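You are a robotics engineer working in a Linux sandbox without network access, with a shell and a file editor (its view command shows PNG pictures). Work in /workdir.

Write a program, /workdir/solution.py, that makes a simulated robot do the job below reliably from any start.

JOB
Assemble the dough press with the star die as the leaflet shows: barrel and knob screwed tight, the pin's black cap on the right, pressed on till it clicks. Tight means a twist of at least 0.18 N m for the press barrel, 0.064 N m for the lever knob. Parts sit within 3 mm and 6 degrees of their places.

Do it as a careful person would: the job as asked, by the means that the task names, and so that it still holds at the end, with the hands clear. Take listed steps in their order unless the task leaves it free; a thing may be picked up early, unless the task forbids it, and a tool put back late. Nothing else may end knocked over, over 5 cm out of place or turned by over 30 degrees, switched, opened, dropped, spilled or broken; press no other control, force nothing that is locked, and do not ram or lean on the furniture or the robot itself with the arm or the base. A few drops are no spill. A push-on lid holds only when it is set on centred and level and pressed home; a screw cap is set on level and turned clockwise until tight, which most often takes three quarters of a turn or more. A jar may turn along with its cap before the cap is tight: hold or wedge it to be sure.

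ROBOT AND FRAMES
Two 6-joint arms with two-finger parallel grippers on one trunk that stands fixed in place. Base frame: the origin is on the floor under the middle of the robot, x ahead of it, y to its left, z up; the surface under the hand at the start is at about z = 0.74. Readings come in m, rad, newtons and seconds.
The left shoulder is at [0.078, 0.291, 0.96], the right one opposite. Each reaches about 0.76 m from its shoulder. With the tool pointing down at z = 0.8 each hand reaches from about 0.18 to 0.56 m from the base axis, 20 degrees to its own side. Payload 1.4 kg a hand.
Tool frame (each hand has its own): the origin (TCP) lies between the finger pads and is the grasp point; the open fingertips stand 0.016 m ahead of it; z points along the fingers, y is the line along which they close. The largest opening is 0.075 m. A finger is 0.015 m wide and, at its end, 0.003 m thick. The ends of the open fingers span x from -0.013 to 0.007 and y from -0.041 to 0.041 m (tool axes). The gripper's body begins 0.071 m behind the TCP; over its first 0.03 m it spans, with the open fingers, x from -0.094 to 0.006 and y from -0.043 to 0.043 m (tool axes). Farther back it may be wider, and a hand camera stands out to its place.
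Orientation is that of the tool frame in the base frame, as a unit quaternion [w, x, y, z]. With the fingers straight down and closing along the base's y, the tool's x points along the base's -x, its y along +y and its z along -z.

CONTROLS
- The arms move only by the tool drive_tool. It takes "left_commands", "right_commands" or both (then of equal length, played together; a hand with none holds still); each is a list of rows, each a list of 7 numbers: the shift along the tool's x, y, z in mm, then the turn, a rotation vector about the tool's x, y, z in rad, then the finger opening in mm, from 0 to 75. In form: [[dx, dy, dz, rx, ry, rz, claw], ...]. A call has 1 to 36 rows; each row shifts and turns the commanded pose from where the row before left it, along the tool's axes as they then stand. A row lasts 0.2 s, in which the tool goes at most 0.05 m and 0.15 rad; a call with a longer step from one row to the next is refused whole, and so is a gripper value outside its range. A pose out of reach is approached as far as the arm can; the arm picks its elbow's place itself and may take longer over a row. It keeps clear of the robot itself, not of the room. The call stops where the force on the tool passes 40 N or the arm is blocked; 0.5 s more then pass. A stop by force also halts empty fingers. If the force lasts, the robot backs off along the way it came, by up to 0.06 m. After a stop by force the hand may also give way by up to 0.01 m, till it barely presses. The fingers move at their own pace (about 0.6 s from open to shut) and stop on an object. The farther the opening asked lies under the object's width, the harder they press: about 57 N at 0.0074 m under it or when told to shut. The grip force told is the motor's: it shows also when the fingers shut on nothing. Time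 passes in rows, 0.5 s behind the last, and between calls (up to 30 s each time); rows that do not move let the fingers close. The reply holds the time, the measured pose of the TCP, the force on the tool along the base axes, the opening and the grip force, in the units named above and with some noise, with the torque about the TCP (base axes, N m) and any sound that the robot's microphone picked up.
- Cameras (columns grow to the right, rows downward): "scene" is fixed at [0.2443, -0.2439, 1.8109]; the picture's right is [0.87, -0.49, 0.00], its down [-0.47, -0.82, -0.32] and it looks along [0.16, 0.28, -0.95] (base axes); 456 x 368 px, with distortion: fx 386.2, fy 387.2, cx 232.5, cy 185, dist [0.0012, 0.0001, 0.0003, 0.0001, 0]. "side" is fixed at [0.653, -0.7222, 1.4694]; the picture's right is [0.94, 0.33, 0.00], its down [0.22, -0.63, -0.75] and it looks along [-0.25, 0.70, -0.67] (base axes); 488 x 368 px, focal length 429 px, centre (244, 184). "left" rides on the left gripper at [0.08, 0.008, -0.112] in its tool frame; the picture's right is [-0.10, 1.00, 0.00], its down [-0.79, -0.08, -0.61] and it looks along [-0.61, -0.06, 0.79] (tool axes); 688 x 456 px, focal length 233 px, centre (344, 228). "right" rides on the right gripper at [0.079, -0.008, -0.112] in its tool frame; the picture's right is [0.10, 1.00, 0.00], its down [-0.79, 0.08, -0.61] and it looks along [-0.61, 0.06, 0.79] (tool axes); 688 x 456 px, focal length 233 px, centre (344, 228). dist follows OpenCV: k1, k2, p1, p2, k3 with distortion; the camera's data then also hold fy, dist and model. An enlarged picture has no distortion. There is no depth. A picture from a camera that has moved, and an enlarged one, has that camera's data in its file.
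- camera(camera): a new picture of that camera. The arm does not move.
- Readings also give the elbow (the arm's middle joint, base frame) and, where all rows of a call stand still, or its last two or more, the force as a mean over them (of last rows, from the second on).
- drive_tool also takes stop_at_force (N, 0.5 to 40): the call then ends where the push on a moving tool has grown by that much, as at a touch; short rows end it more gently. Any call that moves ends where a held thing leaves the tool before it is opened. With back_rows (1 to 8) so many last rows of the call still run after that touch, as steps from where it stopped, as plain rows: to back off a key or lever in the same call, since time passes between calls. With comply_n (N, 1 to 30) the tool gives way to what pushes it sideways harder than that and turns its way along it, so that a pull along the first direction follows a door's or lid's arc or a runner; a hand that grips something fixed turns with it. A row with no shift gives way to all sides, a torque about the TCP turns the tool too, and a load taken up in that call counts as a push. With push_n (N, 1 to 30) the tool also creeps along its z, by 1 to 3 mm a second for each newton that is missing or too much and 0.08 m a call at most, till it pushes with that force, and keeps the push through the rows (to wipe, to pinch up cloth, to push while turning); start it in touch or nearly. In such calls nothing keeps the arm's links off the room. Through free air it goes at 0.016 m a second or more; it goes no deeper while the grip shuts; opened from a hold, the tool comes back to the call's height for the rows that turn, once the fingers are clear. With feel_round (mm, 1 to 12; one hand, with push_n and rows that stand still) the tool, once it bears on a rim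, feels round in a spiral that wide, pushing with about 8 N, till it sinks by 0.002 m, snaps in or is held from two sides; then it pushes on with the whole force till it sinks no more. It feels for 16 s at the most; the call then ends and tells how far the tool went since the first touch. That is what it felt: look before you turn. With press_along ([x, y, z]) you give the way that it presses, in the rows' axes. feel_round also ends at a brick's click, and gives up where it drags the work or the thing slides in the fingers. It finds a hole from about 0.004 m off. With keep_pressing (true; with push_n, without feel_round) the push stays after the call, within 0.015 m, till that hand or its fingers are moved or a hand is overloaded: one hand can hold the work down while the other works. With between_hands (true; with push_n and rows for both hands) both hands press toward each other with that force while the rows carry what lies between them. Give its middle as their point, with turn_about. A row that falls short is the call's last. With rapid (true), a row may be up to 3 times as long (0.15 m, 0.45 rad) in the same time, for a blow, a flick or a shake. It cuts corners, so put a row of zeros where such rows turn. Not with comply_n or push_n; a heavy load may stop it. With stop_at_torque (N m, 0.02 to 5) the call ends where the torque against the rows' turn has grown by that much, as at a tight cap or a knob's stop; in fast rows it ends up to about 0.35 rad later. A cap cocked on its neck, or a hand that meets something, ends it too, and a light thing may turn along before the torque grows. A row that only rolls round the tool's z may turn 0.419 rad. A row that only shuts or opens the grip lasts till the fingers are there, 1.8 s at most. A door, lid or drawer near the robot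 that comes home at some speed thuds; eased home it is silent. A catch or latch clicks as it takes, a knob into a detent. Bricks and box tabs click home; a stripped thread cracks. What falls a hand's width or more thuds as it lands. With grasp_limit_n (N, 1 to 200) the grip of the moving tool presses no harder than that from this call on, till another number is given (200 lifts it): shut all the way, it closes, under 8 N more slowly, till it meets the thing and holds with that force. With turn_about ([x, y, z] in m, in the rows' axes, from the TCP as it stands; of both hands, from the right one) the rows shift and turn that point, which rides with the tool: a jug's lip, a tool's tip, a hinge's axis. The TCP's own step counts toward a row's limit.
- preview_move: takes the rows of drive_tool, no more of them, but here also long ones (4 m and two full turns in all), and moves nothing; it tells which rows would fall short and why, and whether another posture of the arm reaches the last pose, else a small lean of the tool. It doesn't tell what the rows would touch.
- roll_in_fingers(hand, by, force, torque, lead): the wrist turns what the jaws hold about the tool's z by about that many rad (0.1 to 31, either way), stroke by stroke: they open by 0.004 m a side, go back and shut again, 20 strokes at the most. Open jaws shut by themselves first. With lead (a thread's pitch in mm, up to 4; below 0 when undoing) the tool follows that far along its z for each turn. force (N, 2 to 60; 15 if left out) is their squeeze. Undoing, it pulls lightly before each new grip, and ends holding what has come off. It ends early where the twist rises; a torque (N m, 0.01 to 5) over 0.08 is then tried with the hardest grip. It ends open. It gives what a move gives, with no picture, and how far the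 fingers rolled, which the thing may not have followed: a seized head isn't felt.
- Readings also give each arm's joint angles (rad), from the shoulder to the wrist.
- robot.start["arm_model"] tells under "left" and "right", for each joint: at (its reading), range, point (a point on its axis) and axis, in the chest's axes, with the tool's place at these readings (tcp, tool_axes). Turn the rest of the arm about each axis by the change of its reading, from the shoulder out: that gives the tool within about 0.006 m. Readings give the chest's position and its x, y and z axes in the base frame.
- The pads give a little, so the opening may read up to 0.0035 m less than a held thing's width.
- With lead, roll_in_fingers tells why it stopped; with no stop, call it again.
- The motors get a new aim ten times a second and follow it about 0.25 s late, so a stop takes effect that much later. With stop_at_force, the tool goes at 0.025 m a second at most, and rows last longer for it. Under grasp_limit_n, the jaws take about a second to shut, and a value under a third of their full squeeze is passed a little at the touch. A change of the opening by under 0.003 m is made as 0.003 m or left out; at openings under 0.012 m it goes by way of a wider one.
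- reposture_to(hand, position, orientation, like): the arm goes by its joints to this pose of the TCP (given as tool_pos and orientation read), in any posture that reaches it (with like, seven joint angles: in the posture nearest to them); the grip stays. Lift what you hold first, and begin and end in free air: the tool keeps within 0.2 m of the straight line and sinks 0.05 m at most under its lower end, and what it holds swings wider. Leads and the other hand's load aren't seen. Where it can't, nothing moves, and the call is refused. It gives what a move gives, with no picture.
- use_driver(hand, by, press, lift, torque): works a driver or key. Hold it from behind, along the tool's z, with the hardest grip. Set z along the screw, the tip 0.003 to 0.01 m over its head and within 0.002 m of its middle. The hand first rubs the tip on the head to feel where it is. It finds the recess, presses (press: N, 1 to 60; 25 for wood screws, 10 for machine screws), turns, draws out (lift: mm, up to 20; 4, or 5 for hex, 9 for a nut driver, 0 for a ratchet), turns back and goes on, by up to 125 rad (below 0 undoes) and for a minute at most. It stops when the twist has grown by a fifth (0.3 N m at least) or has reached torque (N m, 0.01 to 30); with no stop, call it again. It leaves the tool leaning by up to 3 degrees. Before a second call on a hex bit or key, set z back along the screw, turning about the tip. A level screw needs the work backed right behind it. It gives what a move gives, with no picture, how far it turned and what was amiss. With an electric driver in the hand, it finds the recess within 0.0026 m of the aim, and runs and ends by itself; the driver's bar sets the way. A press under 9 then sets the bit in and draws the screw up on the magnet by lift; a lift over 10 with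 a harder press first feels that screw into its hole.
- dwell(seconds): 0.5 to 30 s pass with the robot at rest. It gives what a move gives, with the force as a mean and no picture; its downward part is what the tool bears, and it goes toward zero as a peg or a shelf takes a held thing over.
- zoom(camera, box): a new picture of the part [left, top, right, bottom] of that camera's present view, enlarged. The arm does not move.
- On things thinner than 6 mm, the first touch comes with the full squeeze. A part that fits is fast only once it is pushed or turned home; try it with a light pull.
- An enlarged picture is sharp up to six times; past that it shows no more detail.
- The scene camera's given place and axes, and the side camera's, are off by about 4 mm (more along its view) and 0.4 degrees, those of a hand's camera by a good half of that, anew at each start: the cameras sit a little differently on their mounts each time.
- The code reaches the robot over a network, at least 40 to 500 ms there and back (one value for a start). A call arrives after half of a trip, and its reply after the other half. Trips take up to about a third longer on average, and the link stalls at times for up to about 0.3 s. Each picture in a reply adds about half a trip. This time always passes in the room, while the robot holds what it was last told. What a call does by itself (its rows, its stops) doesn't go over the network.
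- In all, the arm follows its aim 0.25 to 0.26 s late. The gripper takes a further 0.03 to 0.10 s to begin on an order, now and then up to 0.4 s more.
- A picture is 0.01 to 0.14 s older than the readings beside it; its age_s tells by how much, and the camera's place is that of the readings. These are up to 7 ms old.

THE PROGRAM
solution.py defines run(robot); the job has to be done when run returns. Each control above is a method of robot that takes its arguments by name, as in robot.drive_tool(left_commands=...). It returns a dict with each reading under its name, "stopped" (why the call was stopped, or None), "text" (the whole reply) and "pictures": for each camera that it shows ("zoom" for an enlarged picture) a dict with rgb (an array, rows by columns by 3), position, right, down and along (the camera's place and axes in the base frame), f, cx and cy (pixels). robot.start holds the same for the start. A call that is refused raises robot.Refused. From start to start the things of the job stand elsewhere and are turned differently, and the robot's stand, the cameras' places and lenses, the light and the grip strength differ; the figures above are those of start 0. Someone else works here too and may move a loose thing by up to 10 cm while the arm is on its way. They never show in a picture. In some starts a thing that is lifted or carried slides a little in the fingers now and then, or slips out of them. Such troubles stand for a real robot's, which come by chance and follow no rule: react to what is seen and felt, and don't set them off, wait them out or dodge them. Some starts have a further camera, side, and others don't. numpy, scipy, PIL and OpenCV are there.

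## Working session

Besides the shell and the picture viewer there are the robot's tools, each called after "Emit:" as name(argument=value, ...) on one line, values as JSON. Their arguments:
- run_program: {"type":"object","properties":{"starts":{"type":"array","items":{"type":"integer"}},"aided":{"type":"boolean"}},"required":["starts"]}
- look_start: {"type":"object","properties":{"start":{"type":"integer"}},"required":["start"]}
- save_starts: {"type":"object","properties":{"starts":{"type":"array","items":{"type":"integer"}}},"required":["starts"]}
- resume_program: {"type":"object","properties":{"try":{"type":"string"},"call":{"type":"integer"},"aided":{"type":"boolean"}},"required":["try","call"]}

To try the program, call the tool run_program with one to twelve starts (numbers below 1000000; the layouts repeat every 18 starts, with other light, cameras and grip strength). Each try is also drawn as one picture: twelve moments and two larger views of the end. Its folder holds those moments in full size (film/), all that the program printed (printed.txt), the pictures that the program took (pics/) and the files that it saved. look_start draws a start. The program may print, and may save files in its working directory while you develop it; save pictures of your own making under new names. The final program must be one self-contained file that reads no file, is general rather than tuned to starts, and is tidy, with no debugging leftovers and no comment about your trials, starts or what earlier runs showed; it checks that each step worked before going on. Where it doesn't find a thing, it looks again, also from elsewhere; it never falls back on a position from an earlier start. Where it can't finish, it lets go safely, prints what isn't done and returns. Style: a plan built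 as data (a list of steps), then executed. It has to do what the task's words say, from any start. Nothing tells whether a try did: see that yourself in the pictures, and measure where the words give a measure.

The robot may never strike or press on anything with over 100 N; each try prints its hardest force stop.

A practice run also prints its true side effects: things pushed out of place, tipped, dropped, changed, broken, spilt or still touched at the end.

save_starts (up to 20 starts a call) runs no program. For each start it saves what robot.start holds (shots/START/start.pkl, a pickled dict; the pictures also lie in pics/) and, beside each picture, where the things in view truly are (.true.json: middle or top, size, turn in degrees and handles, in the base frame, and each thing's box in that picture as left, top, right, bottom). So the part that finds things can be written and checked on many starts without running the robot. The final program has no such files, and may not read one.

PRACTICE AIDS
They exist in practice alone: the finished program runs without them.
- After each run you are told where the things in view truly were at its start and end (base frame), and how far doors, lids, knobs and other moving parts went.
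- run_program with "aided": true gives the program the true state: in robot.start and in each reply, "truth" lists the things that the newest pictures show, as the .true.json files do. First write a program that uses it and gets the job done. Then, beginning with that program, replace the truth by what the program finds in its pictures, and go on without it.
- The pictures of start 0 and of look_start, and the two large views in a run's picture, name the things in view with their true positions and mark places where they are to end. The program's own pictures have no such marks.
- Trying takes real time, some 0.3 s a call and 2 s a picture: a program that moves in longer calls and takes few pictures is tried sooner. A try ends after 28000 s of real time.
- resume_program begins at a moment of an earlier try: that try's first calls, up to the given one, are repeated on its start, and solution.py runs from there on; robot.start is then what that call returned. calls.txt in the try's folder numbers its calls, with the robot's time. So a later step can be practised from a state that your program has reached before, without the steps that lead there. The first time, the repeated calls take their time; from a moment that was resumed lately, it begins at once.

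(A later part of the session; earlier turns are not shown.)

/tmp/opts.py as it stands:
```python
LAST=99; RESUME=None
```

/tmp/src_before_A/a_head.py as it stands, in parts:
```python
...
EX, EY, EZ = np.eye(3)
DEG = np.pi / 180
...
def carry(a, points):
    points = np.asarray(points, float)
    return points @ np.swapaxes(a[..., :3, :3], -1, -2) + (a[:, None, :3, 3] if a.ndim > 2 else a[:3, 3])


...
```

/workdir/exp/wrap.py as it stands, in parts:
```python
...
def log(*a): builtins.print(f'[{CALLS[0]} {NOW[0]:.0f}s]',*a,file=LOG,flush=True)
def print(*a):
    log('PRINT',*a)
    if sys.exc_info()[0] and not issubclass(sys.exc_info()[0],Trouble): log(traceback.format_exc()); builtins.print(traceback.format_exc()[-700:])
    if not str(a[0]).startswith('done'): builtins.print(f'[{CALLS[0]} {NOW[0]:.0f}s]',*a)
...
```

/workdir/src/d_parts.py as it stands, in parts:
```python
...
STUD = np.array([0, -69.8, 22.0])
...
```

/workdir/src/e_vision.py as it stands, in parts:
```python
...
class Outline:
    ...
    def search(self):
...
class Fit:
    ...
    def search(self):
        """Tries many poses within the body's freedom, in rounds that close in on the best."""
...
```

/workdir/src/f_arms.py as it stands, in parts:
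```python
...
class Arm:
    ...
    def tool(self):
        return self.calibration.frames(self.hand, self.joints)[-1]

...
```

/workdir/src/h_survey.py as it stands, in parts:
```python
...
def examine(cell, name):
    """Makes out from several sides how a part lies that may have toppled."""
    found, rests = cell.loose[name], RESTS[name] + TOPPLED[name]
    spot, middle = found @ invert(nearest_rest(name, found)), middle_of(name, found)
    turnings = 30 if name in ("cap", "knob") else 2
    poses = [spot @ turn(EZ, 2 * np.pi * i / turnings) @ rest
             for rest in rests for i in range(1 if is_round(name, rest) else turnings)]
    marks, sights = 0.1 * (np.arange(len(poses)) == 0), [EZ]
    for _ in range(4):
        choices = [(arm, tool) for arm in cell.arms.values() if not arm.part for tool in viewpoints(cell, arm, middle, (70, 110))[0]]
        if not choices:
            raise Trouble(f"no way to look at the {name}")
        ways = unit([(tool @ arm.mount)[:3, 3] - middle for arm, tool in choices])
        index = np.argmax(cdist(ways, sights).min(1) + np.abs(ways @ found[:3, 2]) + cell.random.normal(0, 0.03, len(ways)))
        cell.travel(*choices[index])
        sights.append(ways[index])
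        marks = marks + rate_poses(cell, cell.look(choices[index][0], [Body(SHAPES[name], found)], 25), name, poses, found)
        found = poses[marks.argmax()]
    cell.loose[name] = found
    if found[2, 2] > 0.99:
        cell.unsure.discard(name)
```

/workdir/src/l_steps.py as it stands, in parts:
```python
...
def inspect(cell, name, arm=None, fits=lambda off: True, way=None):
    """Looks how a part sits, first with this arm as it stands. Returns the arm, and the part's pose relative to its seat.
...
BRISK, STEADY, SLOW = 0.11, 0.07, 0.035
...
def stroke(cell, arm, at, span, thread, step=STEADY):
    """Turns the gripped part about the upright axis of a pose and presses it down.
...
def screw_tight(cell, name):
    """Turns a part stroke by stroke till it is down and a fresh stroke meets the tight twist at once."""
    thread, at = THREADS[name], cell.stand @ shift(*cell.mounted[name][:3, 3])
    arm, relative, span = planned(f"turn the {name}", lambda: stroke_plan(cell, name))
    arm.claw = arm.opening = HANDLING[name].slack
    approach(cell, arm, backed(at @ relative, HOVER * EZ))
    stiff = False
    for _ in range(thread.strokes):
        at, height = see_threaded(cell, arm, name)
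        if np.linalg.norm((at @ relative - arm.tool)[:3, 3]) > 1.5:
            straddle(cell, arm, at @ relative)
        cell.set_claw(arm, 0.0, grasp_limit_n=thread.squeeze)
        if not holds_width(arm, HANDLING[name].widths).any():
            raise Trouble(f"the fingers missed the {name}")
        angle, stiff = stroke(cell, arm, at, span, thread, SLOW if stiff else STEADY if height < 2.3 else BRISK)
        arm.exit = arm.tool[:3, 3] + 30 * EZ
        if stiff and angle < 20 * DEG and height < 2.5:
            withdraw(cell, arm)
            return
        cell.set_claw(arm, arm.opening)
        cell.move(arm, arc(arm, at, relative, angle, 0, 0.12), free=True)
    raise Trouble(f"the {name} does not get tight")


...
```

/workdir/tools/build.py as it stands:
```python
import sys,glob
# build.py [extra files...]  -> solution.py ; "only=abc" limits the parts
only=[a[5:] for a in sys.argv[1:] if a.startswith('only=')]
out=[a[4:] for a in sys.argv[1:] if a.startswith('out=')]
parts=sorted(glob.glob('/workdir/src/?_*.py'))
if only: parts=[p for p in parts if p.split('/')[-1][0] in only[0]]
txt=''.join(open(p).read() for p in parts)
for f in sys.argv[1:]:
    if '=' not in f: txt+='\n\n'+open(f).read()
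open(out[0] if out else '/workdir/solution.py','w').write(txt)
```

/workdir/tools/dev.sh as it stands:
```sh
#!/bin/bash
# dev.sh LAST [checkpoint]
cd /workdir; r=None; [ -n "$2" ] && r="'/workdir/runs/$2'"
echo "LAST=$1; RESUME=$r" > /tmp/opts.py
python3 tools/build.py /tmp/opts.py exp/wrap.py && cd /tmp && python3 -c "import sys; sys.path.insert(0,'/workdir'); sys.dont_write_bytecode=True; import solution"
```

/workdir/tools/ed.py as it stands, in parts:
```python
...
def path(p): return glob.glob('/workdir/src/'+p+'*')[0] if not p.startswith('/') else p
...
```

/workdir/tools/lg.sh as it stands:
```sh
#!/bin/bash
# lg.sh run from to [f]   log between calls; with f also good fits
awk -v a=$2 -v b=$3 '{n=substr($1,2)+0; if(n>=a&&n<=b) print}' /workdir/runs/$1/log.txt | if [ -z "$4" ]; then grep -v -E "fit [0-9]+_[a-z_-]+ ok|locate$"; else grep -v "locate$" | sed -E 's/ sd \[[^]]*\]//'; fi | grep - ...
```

View /workdir/runs/044_start67/film.png

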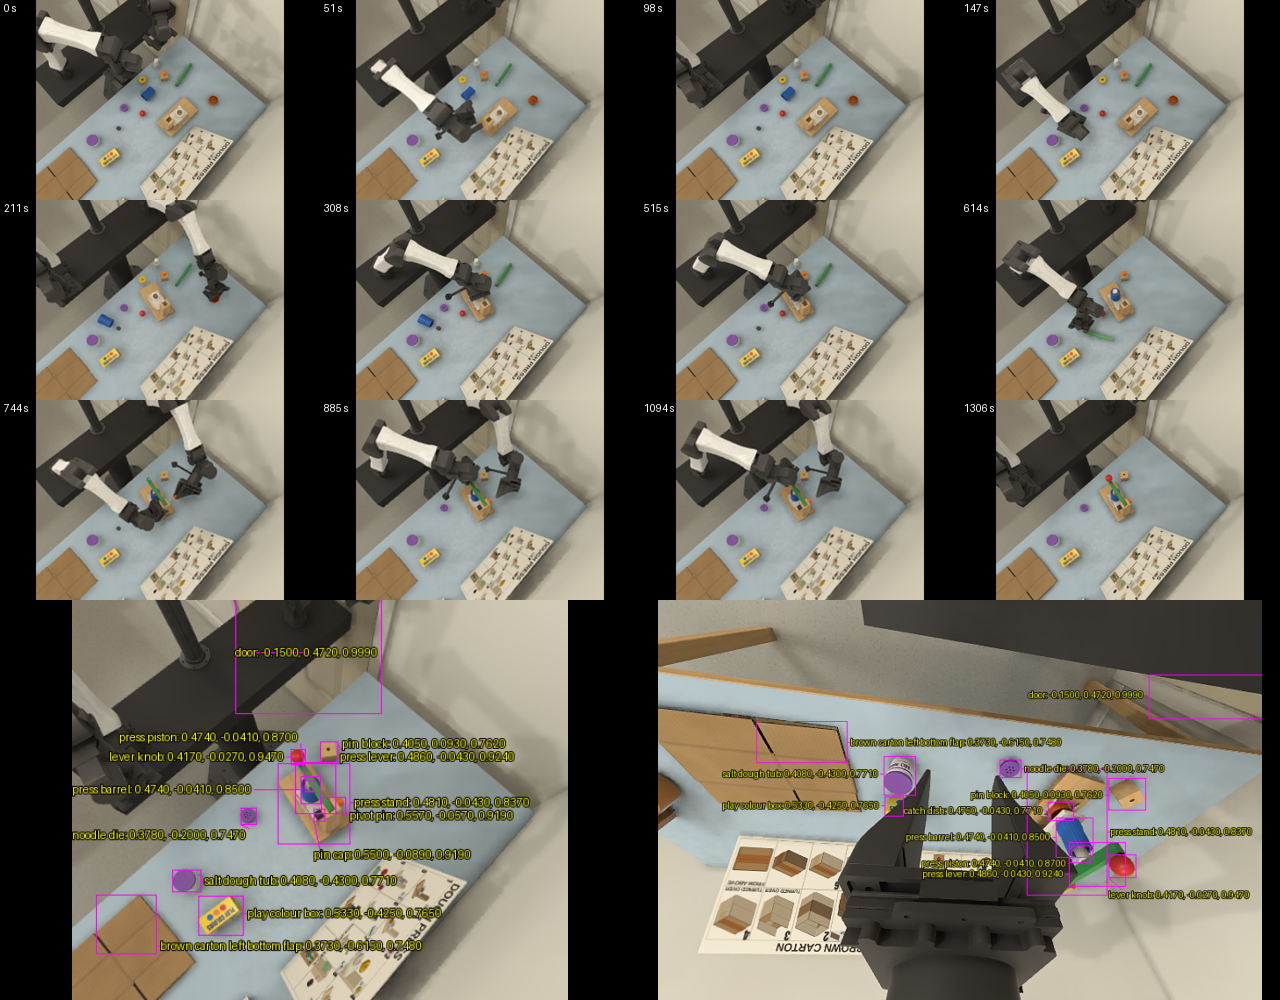

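```bash
cd /workdir; grep -n "STEP" runs/044_start67/log.txt | tail -8; for s in 67 60 63 57; do echo == $s; awk '/STEP 14/{p=1} p' runs/044_start$s/log.txt | grep -E "inspect|STEP|see_threaded" | cut -c1-200; done; grep " stroke " runs/044_start67/log.txt | cut -c1-160
```

```text
232:[351 668s] STEP 10 push the pin in from the left cpu 40
269:[407 766s] STEP 11 press the cap on from the right till it clicks cpu 44
288:[445 838s] STEP 12 set the knob on the stud cpu 46
314:[485 904s] STEP 13 screw the knob tight cpu 49
408:[637 1256s] STEP 14 centre the lever cpu 55
414:[641 1262s] STEP 15 push the pin's head home cpu 55
425:[654 1291s] STEP 16 see that the dish is still at its stop cpu 56
431:[657 1296s] STEP 17 take the hands clear cpu 57
== 67
[637 1256s] STEP 14 centre the lever cpu 55
[641 1262s]  inspect  lever -> (right, [-1.2 -1.2 -0.5 -0.2  1.  -0.6]) 
[641 1262s] STEP 15 push the pin's head home cpu 55
[645 1273s]  inspect  pin None .. -> (left, [-0.1 -0.2  1.9  0.5 -0.2 -0. ]) 
[654 1291s]  inspect  pin left .. -> (left, [-0.3 -0.5  0.7  0.3 -0.5 -0. ]) 
[654 1291s] STEP 16 see that the dish is still at its stop cpu 56
[657 1296s]  inspect  dish None .. -> (right, [ 0.6  2.1  0.4 -0.  -0.  -0. ]) 
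[657 1296s] STEP 17 take the hands clear cpu 57
== 60
[790 1238s] STEP 14 centre the lever cpu 70
[794 1242s]  inspect  lever -> (left, [-0.  -1.1  0.4 -0.3  0.8  0.5]) 
[794 1242s] STEP 15 push the pin's head home cpu 70
[797 1246s]  inspect  pin None .. -> (left, [-0.  -0.3  2.2  0.6  0.1  0. ]) 
[809 1265s]  inspect  pin left .. -> (left, [-0.1 -0.5  1.2  0.6  0.1 -0. ]) 
[809 1265s] STEP 16 see that the dish is still at its stop cpu 71
[812 1274s]  inspect  dish None .. -> (left, [ 0.5  2.4  0.5 -0.3 -0.1  0. ]) 
[812 1274s] STEP 17 take the hands clear cpu 74
== 63
[680 1099s] STEP 14 centre the lever cpu 52
[684 1102s]  inspect  lever -> (left, [1.6 0.4 0.  0.1 0.6 1.8]) 
[687 1106s]  see_threaded  left knob -> ([ 452.8  138.5  929.9    0.2    0.  -111.7], -1.36) 
[692 1112s]  see_threaded  left knob -> ([ 452.9  138.6  928.6    0.    -0.1 -111.6], -2.92) 
[696 1116s]  see_threaded  left knob -> ([ 454.3  142.9  928.4   -0.    -0.1 -111.6], -3.77) 
[702 1124s]  inspect  lever -> (left, [ 0.4 -0.7  1.2 -0.6  0.4  0.2]) 
[702 1124s] STEP 15 push the pin's head home cpu 54
[705 1129s]  inspect  pin None .. -> (left, [-0.1 -0.1  1.1  0.8 -0.3 -0. ]) 
[705 1129s] STEP 16 see that the dish is still at its stop cpu 55
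[708 1134s]  inspect  dish None .. -> (left, [-1.9  2.7  0.5 -0.  -0.2 -0. ]) 
[708 1134s] STEP 17 take the hands clear cpu 55
== 57
[746 1157s] STEP 14 centre the lever cpu 69
[750 1160s]  inspect  lever -> (left, [-0.5 -0.5  0.9 -0.6  0.3 -0.4]) 
[750 1160s] STEP 15 push the pin's head home cpu 70
[753 1163s]  inspect  pin None .. -> (left, [-0.2 -0.1  0.7  0.4 -0.3 -0. ]) 
[753 1163s] STEP 16 see that the dish is still at its stop cpu 70
[756 1167s]  inspect  dish None .. -> (left, [-0.6  3.8  0.6 -0.2 -0.3 -0. ]) 
[756 1167s] STEP 17 take the hands clear cpu 71
[200 380s]  stroke  right 1.83 .. 0.11 -> (1.83, ..) T [ 0.09 -0.08  0.02] angle 105
[207 396s]  stroke  right 1.83 .. 0.11 -> (1.83, ..) T [ 0.02  0.04 -0.05] angle 105
[214 412s]  stroke  right 1.83 .. 0.11 -> (1.82, ..) T [ 0.11 -0.18  0.02] angle 105
[225 435s]  stroke  right 1.83 .. 0.11 -> (1.82, ..) T [ 0.02 -0.07 -0.02] angle 105
[233 453s]  stroke  right 1.83 .. 0.11 -> (1.83, ..) T [ 0.19 -0.16 -0.05] angle 105
[244 475s]  stroke  right 1.83 .. 0.07 -> (1.82, ..) T [ 0.08 -0.13  0.01] angle 104
[255 498s]  stroke  right 1.83 .. 0.07 -> (1.58, True) T [ 0.02 -0.02 -0.25] angle 90
[263 511s]  stroke  right 1.83 .. 0.04 -> (0.01, True) T [ 0.17 -0.19  0.03] angle 1
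[480 899s]  stroke  right 2.09 .. -> (2.10, ..) T [0.03 0.05 0.05] angle 121
[493 926s]  stroke  right 2.09 .. 0.11 -> (2.09, ..) T [-0.01  0.03  0.04] angle 120
[501 945s]  stroke  right 2.09 .. 0.11 -> (2.09, ..) T [ 0.01  0.02 -0.04] angle 120
[509 964s]  stroke  right 2.09 .. 0.11 -> (2.09, ..) T [-0.01  0.05  0.01] angle 120
[516 981s]  stroke  right 2.09 .. 0.11 -> (2.10, ..) T [ 0.01  0.08 -0.04] angle 120
[523 999s]  stroke  right 2.09 .. 0.11 -> (2.09, ..) T [ 0.03  0.05 -0.02] angle 120
[530 1016s]  stroke  right 2.09 .. 0.11 -> (2.09, ..) T [ 0.01  0.03 -0.01] angle 120
[537 1033s]  stroke  right 2.09 .. 0.11 -> (2.10, ..) T [0.01 0.04 0.01] angle 120
[544 1050s]  stroke  right 2.09 .. 0.11 -> (2.10, ..) T [0.01 0.04 0.01] angle 120
[551 1068s]  stroke  right 2.09 .. 0.11 -> (2.10, ..) T [0.04 0.06 0.03] angle 120
[558 1085s]  stroke  right 2.09 .. 0.11 -> (2.10, ..) T [ 0.05  0.06 -0.02] angle 120
[565 1102s]  stroke  right 2.09 .. 0.11 -> (2.09, ..) T [ 0.04  0.   -0.04] angle 120
[572 1120s]  stroke  right 2.09 .. 0.11 -> (2.10, ..) T [ 0.02  0.03 -0.02] angle 120
[580 1138s]  stroke  right 2.09 .. 0.11 -> (2.09, ..) T [ 0.01  0.07 -0.03] angle 120
[592 1163s]  stroke  right 2.09 .. 0.07 -> (2.09, ..) T [ 0.04  0.05 -0.03] angle 120
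[602 1185s]  stroke  right 2.09 .. 0.07 -> (2.10, ..) T [-0.02  0.04 -0.02] angle 120
[613 1209s]  stroke  right 2.09 .. 0.07 -> (2.09, ..) T [ 0.05 -0.02  0.01] angle 120
[626 1237s]  stroke  right 2.09 .. 0.07 -> (2.09, ..) T [0.07 0.   0.1 ] angle 120
[635 1253s]  stroke  right 2.09 .. 0.07 -> (0.05, True) T [ 0.05  0.09 -0.06] angle 3
```

```bash
cd /workdir; for d in runs/04[0-4]_start*; do [ -f $d/log.txt ] || continue; python3 - $d <<'EOF'
import sys,re
d=sys.argv[1]; out=[]
for l in open(d+'/log.txt'):
    if 'STEP 7 ' in l: out.append('| B')
    if 'STEP 13 ' in l: out.append('| K')
    m=re.search(r' stroke (?:\s*\w+) ([\d.]+) \.\. ([\d.]+) -> \((-?[\d.]+), (\S+)\) .* angle (-?\d+)',l)
    if m: out.append(m[5]+('*' if m[4]=='True' else '') if m[4]=='True' or int(m[5])<float(m[1])*57.3-8 else '.')
print(d[5:],' '.join(out).replace('. ','.'))
EOF
done
```

```text
040_start37 | B ....121* 1* | K ......................86* 1*
040_start42 | B ......99* 0* | K ................118* 2*
040_start47 | B .....113* 1* | K ......................79* 2*
040_start8 | B ........1* | K ......................76* 2*
041_start39 | B ......90* 1* | K .................6*
041_start46 | B ......91* 0*
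041_start48 | B .....38* 1* | K ...................47* 1*
041_start52 | B .......71* 3* | K .................115* 1*
042_start46 
043_start43 | B .....38* 5* | K .................4*
043_start45 | B | B .....20* | K ...................29* 2*
043_start54 | B .....33* 1* | K ...............20*
043_start56 | B ......92* 1*
044_start57 | B ......83* 1* | K ................117* 2*
044_start60 | B ......92* 0* | K ...................29* 1*
044_start63 | B .....115* 1* | K ....................33* 2*
044_start67 | B ......90* 1* | K .................3*
```

```bash
cd /workdir; cat > /tmp/e2.py <<'EOF'
import sys
sys.path.insert(0,'/workdir/tools'); from ed import *
sub('l_steps','''    """Turns a part stroke by stroke till it is down and a fresh stroke meets the tight twist at once."""''',
'''    """Turns a part stroke by stroke till it is down and stiff, and a fresh stroke meets the tight twist at once."""''')
sub('l_steps','''        angle, stiff = stroke(cell, arm, at, span, thread, SLOW if stiff else STEADY if height < 2.3 else BRISK)
        arm.exit = arm.tool[:3, 3] + 30 * EZ
        if stiff and angle < 20 * DEG and height < 2.5:''','''        step = SLOW if stiff else STEADY if height < 2.3 else BRISK
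        angle, stiff = stroke(cell, arm, at, span, thread, step)
        arm.exit = arm.tool[:3, 3] + 30 * EZ
        if stiff and step == SLOW and angle < 20 * DEG and height < 2.5:''')
sub('l_steps','''    for _ in range(4):
        if abs(carry(inspect(cell, "lever", way=(0, -0.6, 1))[1], STUD)[0]) < 1.7:''','''    for bearable in (1.1, 1.4, 1.7, 2.2):
        if abs(carry(inspect(cell, "lever", way=(0, -0.6, 1))[1], STUD)[0]) < bearable:''')
EOF
python3 /tmp/e2.py; tools/dev.sh 99; tools/lg.sh 043_start45 825 900 | head -70
```

```text
[826 1407s] pick <cap right hold 10 mark 0.38 rest None> 
[837 1438s] TRUE-MOVE pivot pin 4 mm to [545. 88. 919.] tilt 90
[839 1441s] touch_pin -> left 
[848 1451s] slide right off [0.9 0.7 3.8]
[857 1464s] slide right off [0.5 4.5 6.]
[866 1477s] slide right off [0.4 5.5 5.9]
[874 1488s] slide right off [0.4 4.8 5.9]
[882 1500s] TRUE-MOVE pivot pin 4 mm to [547. 92. 919.] tilt 91
[882 1500s] slide right off [1.2 1. 3.1]
[891 1513s] TRUE-MOVE pivot pin 4 mm to [546. 92. 919.] tilt 90
[891 1513s] slide right off [-1.4 4.1 5.1]
```

```bash
cd /workdir; tools/lg.sh 044_start60 110 235 | head -60; tools/lg.sh 044_start60 425 480 | head -40
```

```text
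[116 183s] STOP drive_tool stopped in row 5 (left hand): the held thing left the tool; the commanded pose is now the measured one
[116 183s] TROUBLE the left arm was stopped: stopped in row 5 (left hand): the held thing left the tool; the commanded pose is now the measured one move<pick<fetch<slide_dish
[116 183s] PRINT trouble with 'slide the dish under the shelf': the left arm was stopped: stopped in row 5 (left hand): the held thing left the tool; the commanded pose is now the measured o
[124 196s] survey .. 
[124 196s] STEP 4 slide the dish under the shelf cpu 20
[125 196s] plan_haul dish .. -> <dish left hold 9 mark 0.67 rest None> 
[134 209s] pick <dish left hold 9 mark 0.67 rest None> 
[142 220s] slide left 2.00 off [1.2 1.9 2.9]
[142 220s] bottom left 1.50 -> .. 
[147 224s] inspect dish left .. -> (left, [0.9 -59.1 0.7 0.1 -0.1 -0.]) 
[155 244s] nudge dish 5.50 -> right 
[157 244s] inspect dish right .. -> (right, [0.8 2.5 0.4 -0. 0. 0.]) 
[157 244s] STEP 5 lay the star die on the neck cpu 23
[158 244s] plan_haul die .. -> <die right hold 6 mark 0.76 rest None> 
[168 259s] pick <die right hold 6 mark 0.76 rest None> 
[181 278s] slide right off [0.2 -0.1 2.9]
[181 278s] enter right 7 6.50 -> [470.6 25. 818.3 -0. 0.2 -105.1] 
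[182 280s] slide right 2.00 off [-0. 1. 4.7]
[183 281s] slide right 2.00 off [-0.2 0.3 4.7]
[183 281s] bottom right 3.00 -> .. 
[188 285s] inspect die right .. -> (right, [-0.7 0.6 -0. 0.1 -0. -0.]) 
[188 285s] STEP 6 set the barrel on the neck cpu 26
[189 285s] plan_haul barrel .. -> <barrel right hold 1 mark 0.43 rest None> 
[199 300s] fit 0082_barrel BAD sup 0.07 cov 0.43 n 565 f 746 moved [1. -0.5 -0.2 -0. -0.4 -0.] sd [1. 0.7 0.4 0.6 0.8 0.7] see_load
[200 300s] fit 0083_barrel BAD sup 0.37 cov 0.68 n 405 f 568 moved [14.9 -1.3 -2.8 -0.3 -5.1 -0.] sd [0.3 0.4 0.3 0.4 0.3 0.7] see_load
[201 300s] pick <barrel right hold 1 mark 0.43 rest None> 
[204 317s] fit 0085_barrel BAD sup 0.40 cov 0.64 n 445 f 786 moved [-0.7 0.7 0.3 0.5 0.9 0.] sd [0.4 0.5 0.2 0.5 0.4 0.7] see_load
[205 317s] fit 0086_barrel BAD sup 0.38 cov 0.64 n 397 f 614 moved [-0.8 0.2 0.3 0.1 1. 0.] sd [0.5 0.6 0.2 0.5 0.5 0.7] see_load
[206 317s] fit 0088_barrel BAD sup 0.34 cov 0.44 n 319 f 423 moved [12.6 0.6 12.9 0.7 -17.4 -0.1] sd [0.5 0.3 0.4 0.3 0.4 0.7] <genexpr>
[206 317s] fit 0089_barrel BAD sup 0.39 cov 0.58 n 308 f 423 moved [17. 0. 11.9 0. -18.9 -0.1] sd [0.9 0.5 0.4 0.5 0.8 0.7] <genexpr>
[206 317s] fit 0090_barrel BAD sup 0.39 cov 0.62 n 288 f 423 moved [9.8 -0. 7.2 -0. -9.8 -0.] sd [0.9 0.6 0.4 0.6 0.8 0.7] <genexpr>
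[206 317s] plan_haul barrel .. -> <barrel right hold 1 mark 0.41 rest (array([427., -345., 768.]), 93)> 
[216 346s] fit 0096_barrel BAD sup 0.19 cov 0.76 n 406 f 589 moved [0.6 -13.2 0.6 -1.7 0.1 -0.1] sd [0.3 0.3 0.6 0.3 0.2 0.3] sight
[217 346s] fit 0097_barrel BAD sup 0.26 cov 0.77 n 312 f 448 moved [1.3 -20.1 -0.1 -7.3 0.1 -0.3] sd [0.3 0.3 0.8 0.3 0.2 0.3] sight
[217 346s] TROUBLE the barrel is not where it was see_loose<put_down<fetch<drop_in
[217 346s] put_down <barrel right hold 1 mark 0.41 rest (array([427., -345., 768.]), 93)> 
[223 356s] survey .. 
[226 364s] fit 0107_barrel BAD sup 0.27 cov 0.55 n 339 f 699 moved [0.7 1.6 -0. -0. -0. -0.] sd [0.4 0.2 0. 0. 0. 4.] rate_poses
[226 364s] fit 0109_barrel BAD sup 0.36 cov 0.67 n 330 f 699 moved [-0.1 -1. 1.8 -2.4 0. -0.1] sd [0. 0.1 0.2 0.2 0. 0.] rate_poses
[226 364s] fit 0110_barrel BAD sup 0.22 cov 0.54 n 365 f 699 moved [0.8 0.7 -0. -0. 0. -0.] sd [0.5 0.3 0. 0. 0. 4.] rate_poses
[229 372s] fit 0112_barrel BAD sup 0.08 cov 0.75 n 347 f 699 moved [0.9 1. -0. -0. -0. -0.] sd [0.3 0.2 0. 0. 0. 4.] rate_poses
[229 372s] fit 0115_barrel BAD sup 0.07 cov 0.73 n 370 f 699 moved [-0.5 0.1 0. 0. -0. 0.] sd [0.4 0.2 0. 0. 0. 4.] rate_poses
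[231 376s] fit 0117_barrel BAD sup 0.05 cov 0.75 n 347 f 699 moved [0.1 -1. 0. 0. 0. 0.] sd [0.3 0.5 0. 0. 0. 4.] rate_poses
[231 376s] fit 0120_barrel BAD sup 0.07 cov 0.74 n 374 f 699 moved [-1. 0.4 -0. -0. 0. -0.] sd [0.3 0.4 0. 0. 0. 4.] rate_poses
[233 382s] fit 0122_barrel BAD sup 0.08 cov 0.68 n 339 f 699 moved [0.2 -0.4 0. 0. 0. 0.] sd [0.5 0.3 0. 0. 0. 4.] rate_poses
[233 382s] fit 0124_barrel BAD sup 0.36 cov 0.77 n 345 f 699 moved [-0.1 1. 1. 3.1 -0. 0.2] sd [0. 0.1 0.2 0.2 0. 0.] rate_poses
[233 382s] fit 0125_barrel BAD sup 0.08 cov 0.65 n 366 f 699 moved [-1.8 -0.4 0. -0. 0. -0.] sd [0.6 0.2 0. 0. 0. 4.] rate_poses
[233 382s] examine barrel 
[233 382s] plan_haul barrel .. -> <barrel right hold 12 mark 0.55 rest None> 
[433 683s] STOP drive_tool stopped in row 10 (left hand): the held thing left the tool; the commanded pose is now the measured one
[433 683s] TROUBLE the left arm was stopped: stopped in row 10 (left hand): the held thing left the tool; the commanded pose is now the measured one move<pick<fetch<insert_pin
[433 683s] PRINT trouble with 'push the pin in from the left': the left arm was stopped: stopped in row 10 (left hand): the held thing left the tool; the commanded pose is now the measured o
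[441 694s] survey .. 
[443 694s] STEP 10 push the pin in from the left cpu 50
[453 704s] survey .. 
[453 704s] plan_haul pin .. -> <pin left hold 8 mark 0.62 rest None> 
[464 720s] pick <pin left hold 8 mark 0.62 rest None> 
[475 744s] hold_post -> right 
```

```bash
cd /workdir; tools/py fv.py 044_start60 3 0.6 81 82 83 85 96 97 107 108 116; tools/lg.sh 044_start60 233 260 | head -20
```

```text
[233 382s] fit 0122_barrel BAD sup 0.08 cov 0.68 n 339 f 699 moved [0.2 -0.4 0. 0. 0. 0.] sd [0.5 0.3 0. 0. 0. 4.] rate_poses
[233 382s] fit 0124_barrel BAD sup 0.36 cov 0.77 n 345 f 699 moved [-0.1 1. 1. 3.1 -0. 0.2] sd [0. 0.1 0.2 0.2 0. 0.] rate_poses
[233 382s] fit 0125_barrel BAD sup 0.08 cov 0.65 n 366 f 699 moved [-1.8 -0.4 0. -0. 0. -0.] sd [0.6 0.2 0. 0. 0. 4.] rate_poses
[233 382s] examine barrel 
[233 382s] plan_haul barrel .. -> <barrel right hold 12 mark 0.55 rest None> 
[243 400s] pick <barrel right hold 12 mark 0.55 rest None> 
[256 422s] slide right off [0.5 -1.2 -0.8]
[256 422s] enter right 12.20 7.00 -> [470.7 25.1 821.8 0. 0. -105.1] 
[257 424s] slide right 2.00 off [-0.1 -0.6 2.7]
[257 424s] bottom right 3.00 -> .. 
```

View /workdir/view/a.png

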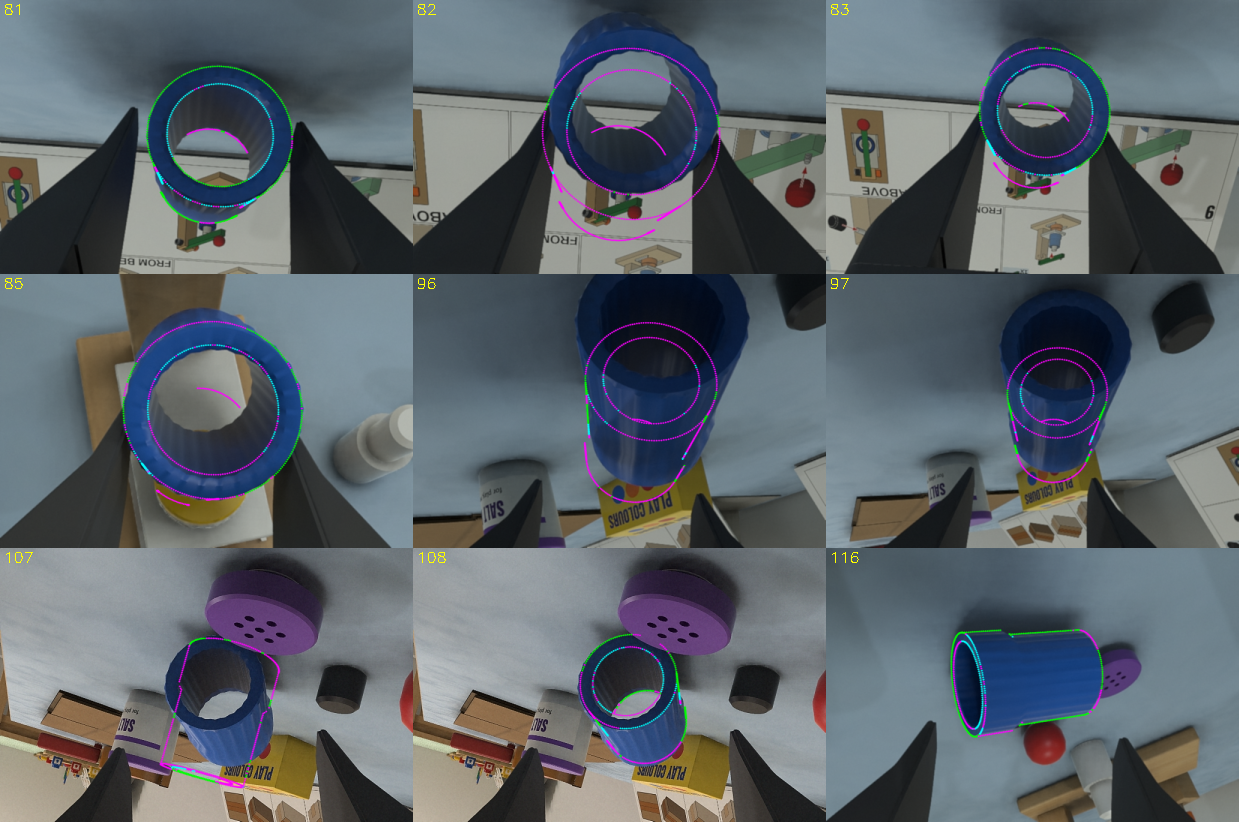

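Emit:
run_program(starts=[58,59,61,62,64,66], aided=false)

```text
start 58: the program ran to its end; ended at 863 s after 525 calls; force stops 0; side effects: none; picture: runs/045_start58/film.png
truly, at the start (base frame, m): 
truly, at the end (base frame, m): press stand middle [0.486, 0.105, 0.837], turned -96.0 degrees; catch dish middle [0.48, 0.106, 0.771], turned 58.0 degrees; star die middle [0.479, 0.105, 0.825], turned 152.0 degrees; press piston middle [0.479, 0.105, 0.87], turned 146.0 degrees; press lever middle [0.492, 0.104, 0.924], turned -96.0 degrees; pivot pin middle [0.564, 0.1, 0.919], turned 177.0 degrees; press barrel middle [0.479, 0.105, 0.85], turned 169.0 degrees; pin cap middle [0.673, 0.049, 0.749], turned -154.0 degrees; lever knob middle [0.444, -0.01, 0.757], turned 94.0 degrees; door lever middle [0.139, 0.572, 1.021], turned to -0.0 degrees (shut 0.0, open 40.0); salt dough tub middle [0.408, -0.33, 0.771], turned -78.0 degrees; brown carton left bottom flap middle [0.373, -0.515, 0.748], turned to 0.0 degrees (shut 90.0, open 0.0); pin block middle [0.478, 0.247, 0.762], turned -125.0 degrees; brown carton front bottom flap middle [0.369, -0.545, 0.742], turned to 0.0 degrees (shut 90.0, open 0.0); noodle die middle [0.378, -0.1, 0.747], turned 90.0 degrees; brown carton left wall middle [0.453, -0.515, 0.748], turned to 2.0 degrees (shut 90.0, open 0.0)
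truly, parts that move: brown carton left top flap turns from 90 (shut) to 0 (open) degrees: 0 at the start, 0 to 0 on the way, 0 at the end; brown carton left wall turns from 90 (shut) to 0 (open) degrees: 2 at the start, 2 to 2 on the way, 2 at the end; door lever turns from 0 (shut) to 40 (open) degrees: -0 at the start, -0 to -0 on the way, -0 at the end; door turns from 0 (shut) to 100 (open) degrees: 0 at the start, 0 to 0 on the way, 0 at the end; brown carton left bottom flap turns from 90 (shut) to 0 (open) degrees: 0 at the start, 0 to 0 on the way, 0 at the end; brown carton front bottom flap turns from 90 (shut) to 0 (open) degrees: 0 at the start, 0 to 0 on the way, 0 at the end
[268 426s] trouble with 'put the piston in the barrel': the stand is not where it was
[420 653s] trouble with 'press the cap on from the right till it clicks': the right arm was stopped: stopped in row 34 (right hand): the held thing left the tool; the commanded pose is now the measured one
[444 691s] trouble with 'press the cap on from the right till it clicks': no way to take the cap
[459 722s] trouble with 'press the cap on from the right till it clicks': no way to take the cap
[474 753s] trouble with 'press the cap on from the right till it clicks': no way to take the cap
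[490 787s] trouble with 'press the cap on from the right till it clicks': no way to take the cap
[506 821s] trouble with 'press the cap on from the right till it clicks': no way to take the cap
[522 855s] trouble with 'press the cap on from the right till it clicks': no way to take the cap
[525 863s] not done: press the cap on from the right till it clicks; set the knob on the stud; screw the knob tight; centre the lever; push the pin's head home; see that the dish is still at its stop; take the hands clear
end 525 863s cpu 91

start 59: the program ran to its end; ended at 1073 s after 684 calls; force stops 0; side effects: none; picture: runs/045_start59/film.png
truly, at the start (base frame, m): press stand middle [0.507, 0.091, 0.837], turned -93.0 degrees; catch dish middle [0.288, 0.168, 0.751], turned 102.0 degrees; star die middle [0.462, -0.161, 0.747], turned 91.0 degrees; press piston middle [0.406, 0.219, 0.777], turned 180.0 degrees; press lever middle [0.346, 0.335, 0.756], turned 97.0 degrees; pivot pin middle [0.515, 0.202, 0.78], turned 117.0 degrees; press barrel middle [0.588, -0.067, 0.766], turned 136.0 degrees; pin cap middle [0.397, -0.179, 0.749], turned -41.0 degrees; lever knob middle [0.466, -0.089, 0.757], turned 25.0 degrees; salt dough tub middle [0.358, -0.38, 0.771], turned -78.0 degrees; brown carton left bottom flap middle [0.323, -0.565, 0.748], turned to 0.0 degrees (shut 90.0, open 0.0); brown carton front bottom flap middle [0.319, -0.595, 0.742], turned to 0.0 degrees (shut 90.0, open 0.0); brown carton left wall middle [0.403, -0.565, 0.748], turned to 2.0 degrees (shut 90.0, open 0.0); play colour box middle [0.483, -0.375, 0.765], turned -97.0 degrees; brown carton middle [0.403, -0.595, 0.742], turned -90.0 degrees; pin block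 middle [0.515, 0.202, 0.762], turned -63.0 degrees
truly, at the end (base frame, m): press stand middle [0.448, 0.08, 0.837], turned -108.0 degrees; catch dish middle [0.441, 0.081, 0.771], turned 149.0 degrees; star die middle [0.441, 0.083, 0.825], turned 117.0 degrees; press piston middle [0.441, 0.083, 0.87], turned 163.0 degrees; press lever middle [0.452, 0.079, 0.924], turned -108.0 degrees; pivot pin middle [0.522, 0.057, 0.919], turned 162.0 degrees; press barrel middle [0.441, 0.082, 0.85], turned -100.0 degrees; pin cap middle [0.512, 0.027, 0.919], turned -18.0 degrees; lever knob middle [0.386, 0.1, 0.947], turned 98.0 degrees; salt dough tub middle [0.358, -0.38, 0.771], turned -78.0 degrees; noodle die middle [0.328, -0.15, 0.747], turned 90.0 degrees; play colour box middle [0.483, -0.375, 0.765], turned -97.0 degrees; brown carton left bottom flap middle [0.323, -0.565, 0.748], turned to 0.0 degrees (shut 90.0, open 0.0); brown carton front bottom flap middle [0.319, -0.595, 0.742], turned to 0.0 degrees (shut 90.0, open 0.0); brown carton left wall middle [0.403, -0.565, 0.748], turned to 2.0 degrees (shut 90.0, open 0.0); pin block middle [0.514, 0.203, 0.762], turned -63.0 degrees
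truly, parts that move: brown carton left bottom flap turns from 90 (shut) to 0 (open) degrees: 0 at the start, 0 to 0 on the way, 0 at the end; brown carton front bottom flap turns from 90 (shut) to 0 (open) degrees: 0 at the start, 0 to 0 on the way, 0 at the end; brown carton left wall turns from 90 (shut) to 0 (open) degrees: 2 at the start, 2 to 2 on the way, 2 at the end; brown carton left top flap turns from 90 (shut) to 0 (open) degrees: 0 at the start, 0 to 0 on the way, 0 at the end; door lever turns from 0 (shut) to 40 (open) degrees: -0 at the start, -0 to -0 on the way, -0 at the end
end 684 1073s cpu 60

start 61: the program ran to its end; ended at 1008 s after 678 calls; force stops 0; side effects: none; picture: runs/045_start61/film.png
truly, at the start (base frame, m): press stand middle [0.496, 0.088, 0.837], turned -88.0 degrees; catch dish middle [0.326, 0.316, 0.751], turned -92.0 degrees; star die middle [0.31, -0.022, 0.747], turned 122.0 degrees; press piston middle [0.44, -0.127, 0.777], turned 175.0 degrees; press lever middle [0.445, 0.376, 0.756], turned 55.0 degrees; pivot pin middle [0.544, 0.265, 0.78], turned 51.0 degrees; press barrel middle [0.528, -0.046, 0.775], turned 87.0 degrees; pin cap middle [0.443, -0.027, 0.749], turned -164.0 degrees; lever knob middle [0.382, -0.013, 0.757], turned 116.0 degrees; salt dough tub middle [0.358, -0.33, 0.771], turned -78.0 degrees; brown carton left bottom flap middle [0.323, -0.515, 0.748], turned to 0.0 degrees (shut 90.0, open 0.0); brown carton front bottom flap middle [0.319, -0.545, 0.742], turned to 0.0 degrees (shut 90.0, open 0.0); brown carton left wall middle [0.403, -0.515, 0.748], turned to 2.0 degrees (shut 90.0, open 0.0); brown carton middle [0.403, -0.545, 0.742], turned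 -90.0 degrees; play colour box middle [0.483, -0.325, 0.765], turned -97.0 degrees; brown carton left top flap middle [0.483, -0.515, 0.748], turned to 0.0 degrees (shut 90.0, open 0.0)
truly, at the end (base frame, m): press stand middle [0.467, 0.112, 0.837], turned -103.0 degrees; catch dish middle [0.46, 0.112, 0.771], turned -129.0 degrees; star die middle [0.459, 0.113, 0.825], turned 155.0 degrees; press piston middle [0.459, 0.114, 0.87], turned -171.0 degrees; press lever middle [0.471, 0.111, 0.924], turned -103.0 degrees; pivot pin middle [0.542, 0.096, 0.919], turned 167.0 degrees; press barrel middle [0.459, 0.114, 0.85], turned 88.0 degrees; pin cap middle [0.535, 0.065, 0.919], turned -13.0 degrees; lever knob middle [0.403, 0.127, 0.947], turned -168.0 degrees; salt dough tub middle [0.358, -0.33, 0.771], turned -78.0 degrees; door lever middle [0.089, 0.572, 1.021], turned to -0.0 degrees (shut 0.0, open 40.0); brown carton left bottom flap middle [0.323, -0.515, 0.748], turned to 0.0 degrees (shut 90.0, open 0.0); brown carton front bottom flap middle [0.319, -0.545, 0.742], turned to 0.0 degrees (shut 90.0, open 0.0); play colour box middle [0.483, -0.325, 0.765], turned -97.0 degrees; noodle die middle [0.328, -0.1, 0.747], turned 90.0 degrees; brown carton left wall middle [0.403, -0.515, 0.748], turned to 2.0 degrees (shut 90.0, open 0.0)
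truly, parts that move: brown carton left bottom flap turns from 90 (shut) to 0 (open) degrees: 0 at the start, 0 to 0 on the way, 0 at the end; brown carton front bottom flap turns from 90 (shut) to 0 (open) degrees: 0 at the start, 0 to 0 on the way, 0 at the end; brown carton left wall turns from 90 (shut) to 0 (open) degrees: 2 at the start, 2 to 2 on the way, 2 at the end; brown carton left top flap turns from 90 (shut) to 0 (open) degrees: 0 at the start, 0 to 0 on the way, 0 at the end; door lever turns from 0 (shut) to 40 (open) degrees: -0 at the start, -0 to -0 on the way, -0 at the end
end 678 1008s cpu 56

start 62: the program ran to its end; ended at 1367 s after 951 calls; force stops 0; side effects: none; picture: runs/045_start62/film.png
truly, at the start (base frame, m): press stand middle [0.415, 0.034, 0.837], turned -86.0 degrees; catch dish middle [0.565, 0.154, 0.751], turned -156.0 degrees; star die middle [0.231, -0.042, 0.747], turned -17.0 degrees; press piston middle [0.439, -0.247, 0.777], turned 77.0 degrees; press lever middle [0.329, 0.262, 0.756], turned 123.0 degrees; pivot pin middle [0.367, 0.137, 0.78], turned 86.0 degrees; press barrel middle [0.507, -0.102, 0.766], turned 127.0 degrees; pin cap middle [0.363, -0.151, 0.749], turned -131.0 degrees; lever knob middle [0.337, -0.084, 0.757], turned -167.0 degrees; pin block middle [0.367, 0.137, 0.762], turned -94.0 degrees; noodle die middle [0.278, -0.2, 0.747], turned 90.0 degrees; salt dough tub middle [0.308, -0.43, 0.771], turned -78.0 degrees; play colour box middle [0.433, -0.425, 0.765], turned -97.0 degrees; door lever middle [0.038, 0.472, 1.021], turned to -0.0 degrees (shut 0.0, open 40.0); dough press leaflet middle [0.716, -0.175, 0.873], turned -90.0 degrees
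truly, at the end (base frame, m): press stand middle [0.465, 0.006, 0.837], turned -101.0 degrees; catch dish middle [0.458, 0.009, 0.771], turned -152.0 degrees; star die middle [0.457, 0.007, 0.825], turned 98.0 degrees; press piston middle [0.458, 0.009, 0.87], turned 93.0 degrees; press lever middle [0.47, 0.006, 0.924], turned -101.0 degrees; pivot pin middle [0.541, -0.007, 0.919], turned 169.0 degrees; press barrel middle [0.457, 0.008, 0.85], turned -178.0 degrees; pin cap middle [0.535, -0.038, 0.919], turned 169.0 degrees; lever knob middle [0.401, 0.02, 0.947], turned -104.0 degrees; door lever middle [0.038, 0.472, 1.021], turned to -0.0 degrees (shut 0.0, open 40.0); salt dough tub middle [0.308, -0.43, 0.771], turned -78.0 degrees; noodle die middle [0.278, -0.2, 0.747], turned 90.0 degrees; play colour box middle [0.433, -0.425, 0.765], turned -97.0 degrees; pin block middle [0.367, 0.137, 0.762], turned -94.0 degrees; brown carton left bottom flap middle [0.273, -0.615, 0.748], turned to 0.0 degrees (shut 90.0, open 0.0); brown carton left wall middle [0.353, -0.615, 0.748], turned to 2.0 degrees (shut 90.0, open 0.0)
truly, parts that move: door lever turns from 0 (shut) to 40 (open) degrees: -0 at the start, -0 to -0 on the way, -0 at the end; brown carton left bottom flap turns from 90 (shut) to 0 (open) degrees: 0 at the start, 0 to 0 on the way, 0 at the end; brown carton left wall turns from 90 (shut) to 0 (open) degrees: 2 at the start, 2 to 2 on the way, 2 at the end; brown carton front bottom flap turns from 90 (shut) to 0 (open) degrees: 0 at the start, 0 to 0 on the way, 0 at the end; brown carton left top flap turns from 90 (shut) to 0 (open) degrees: 0 at the start, 0 to 0 on the way, 0 at the end
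[223 307s] trouble with 'lay the star die on the neck': the die does not go in
[317 424s] trouble with 'lay the star die on the neck': the die does not go in
end 951 1367s cpu 74

start 64: the program ran to its end; ended at 1242 s after 730 calls; force stops 0; side effects: none; picture: runs/045_start64/film.png
truly, at the start (base frame, m): press stand middle [0.548, 0.019, 0.837], turned -94.0 degrees; catch dish middle [0.372, 0.138, 0.751], turned -45.0 degrees; star die middle [0.449, -0.094, 0.747], turned 28.0 degrees; press piston middle [0.534, -0.192, 0.777], turned 168.0 degrees; press lever middle [0.44, 0.239, 0.756], turned 88.0 degrees; pivot pin middle [0.499, 0.138, 0.78], turned 70.0 degrees; press barrel middle [0.605, -0.143, 0.766], turned 90.0 degrees; pin cap middle [0.44, -0.268, 0.749], turned 177.0 degrees; lever knob middle [0.346, -0.033, 0.757], turned 173.0 degrees; noodle die middle [0.378, -0.2, 0.747], turned 90.0 degrees; pin block middle [0.499, 0.138, 0.762], turned -110.0 degrees; salt dough tub middle [0.408, -0.43, 0.771], turned -78.0 degrees; play colour box middle [0.533, -0.425, 0.765], turned -97.0 degrees
truly, at the end (base frame, m): press stand middle [0.501, 0.023, 0.837], turned -108.0 degrees; catch dish middle [0.495, 0.024, 0.771], turned -31.0 degrees; star die middle [0.494, 0.025, 0.825], turned 55.0 degrees; press piston middle [0.494, 0.026, 0.87], turned -169.0 degrees; press lever middle [0.506, 0.022, 0.924], turned -108.0 degrees; pivot pin middle [0.575, 0.001, 0.919], turned 162.0 degrees; press barrel middle [0.494, 0.025, 0.85], turned -104.0 degrees; pin cap middle [0.565, -0.03, 0.919], turned 162.0 degrees; lever knob middle [0.44, 0.044, 0.947], turned -116.0 degrees; salt dough tub middle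 [0.408, -0.43, 0.771], turned -78.0 degrees; noodle die middle [0.378, -0.2, 0.747], turned 90.0 degrees; door middle [-0.15, 0.472, 0.999], turned to 0.0 degrees (shut 0.0, open 100.0); play colour box middle [0.533, -0.425, 0.765], turned -97.0 degrees; brown carton left bottom flap middle [0.373, -0.615, 0.748], turned to 0.0 degrees (shut 90.0, open 0.0); pin block middle [0.499, 0.138, 0.762], turned -110.0 degrees; brown carton front bottom flap middle [0.369, -0.645, 0.742], turned to 0.0 degrees (shut 90.0, open 0.0)
truly, parts that move: door turns from 0 (shut) to 100 (open) degrees: 0 at the start, 0 to 0 on the way, 0 at the end; brown carton left bottom flap turns from 90 (shut) to 0 (open) degrees: 0 at the start, 0 to 0 on the way, 0 at the end; brown carton front bottom flap turns from 90 (shut) to 0 (open) degrees: 0 at the start, 0 to 0 on the way, 0 at the end; brown carton left wall turns from 90 (shut) to 0 (open) degrees: 2 at the start, 2 to 2 on the way, 2 at the end; brown carton left top flap turns from 90 (shut) to 0 (open) degrees: 0 at the start, 0 to 0 on the way, 0 at the end
[399 653s] trouble with 'press the cap on from the right till it clicks': the cap is not where it was
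end 730 1242s cpu 62

start 66: the program ran to its end; ended at 1329 s after 749 calls; force stops 0; side effects: none; picture: runs/045_start66/film.png
truly, at the start (base frame, m): press stand middle [0.402, 0.056, 0.837], turned 81.0 degrees; catch dish middle [0.452, 0.224, 0.751], turned 60.0 degrees; star die middle [0.393, -0.147, 0.747], turned 114.0 degrees; press piston middle [0.56, -0.06, 0.777], turned -54.0 degrees; press lever middle [0.52, 0.347, 0.756], turned 129.0 degrees; pivot pin middle [0.574, 0.111, 0.78], turned 109.0 degrees; press barrel middle [0.582, 0.019, 0.766], turned -91.0 degrees; pin cap middle [0.526, -0.195, 0.749], turned -148.0 degrees; lever knob middle [0.435, -0.072, 0.757], turned -63.0 degrees; salt dough tub middle [0.358, -0.38, 0.771], turned -78.0 degrees; brown carton left bottom flap middle [0.323, -0.565, 0.748], turned to 0.0 degrees (shut 90.0, open 0.0); brown carton front bottom flap middle [0.319, -0.595, 0.742], turned to 0.0 degrees (shut 90.0, open 0.0); brown carton left wall middle [0.403, -0.565, 0.748], turned to 2.0 degrees (shut 90.0, open 0.0); play colour box middle [0.483, -0.375, 0.765], turned -97.0 degrees; brown carton middle [0.403, -0.595, 0.742], turned -90.0 degrees; brown carton left top flap middle [0.483, -0.565, 0.748], turned to 0.0 degrees (shut 90.0, open 0.0)
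truly, at the end (base frame, m): press stand middle [0.435, 0.038, 0.837], turned -111.0 degrees; catch dish middle [0.429, 0.039, 0.771], turned 56.0 degrees; star die middle [0.427, 0.04, 0.825], turned 138.0 degrees; press piston middle [0.428, 0.041, 0.87], turned -59.0 degrees; press lever middle [0.44, 0.036, 0.924], turned -111.0 degrees; pivot pin middle [0.507, 0.011, 0.919], turned 159.0 degrees; press barrel middle [0.428, 0.04, 0.85], turned 80.0 degrees; pin cap middle [0.496, -0.02, 0.919], turned 159.0 degrees; lever knob middle [0.375, 0.061, 0.947], turned 34.0 degrees; door lever middle [0.088, 0.522, 1.021], turned to -0.0 degrees (shut 0.0, open 40.0); salt dough tub middle [0.358, -0.38, 0.771], turned -78.0 degrees; noodle die middle [0.328, -0.15, 0.747], turned 90.0 degrees; play colour box middle [0.483, -0.375, 0.765], turned -97.0 degrees; brown carton left bottom flap middle [0.323, -0.565, 0.748], turned to 0.0 degrees (shut 90.0, open 0.0); brown carton front bottom flap middle [0.319, -0.595, 0.742], turned to 0.0 degrees (shut 90.0, open 0.0); brown carton left wall middle [0.403, -0.565, 0.748], turned to 2.0 degrees (shut 90.0, open 0.0)
truly, parts that move: brown carton left bottom flap turns from 90 (shut) to 0 (open) degrees: 0 at the start, 0 to 0 on the way, 0 at the end; brown carton front bottom flap turns from 90 (shut) to 0 (open) degrees: 0 at the start, 0 to 0 on the way, 0 at the end; brown carton left wall turns from 90 (shut) to 0 (open) degrees: 2 at the start, 2 to 2 on the way, 2 at the end; brown carton left top flap turns from 90 (shut) to 0 (open) degrees: 0 at the start, 0 to 0 on the way, 0 at the end; door lever turns from 0 (shut) to 40 (open) degrees: -0 at the start, -0 to -0 on the way, -0 at the end
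end 749 1329s cpu 82
```

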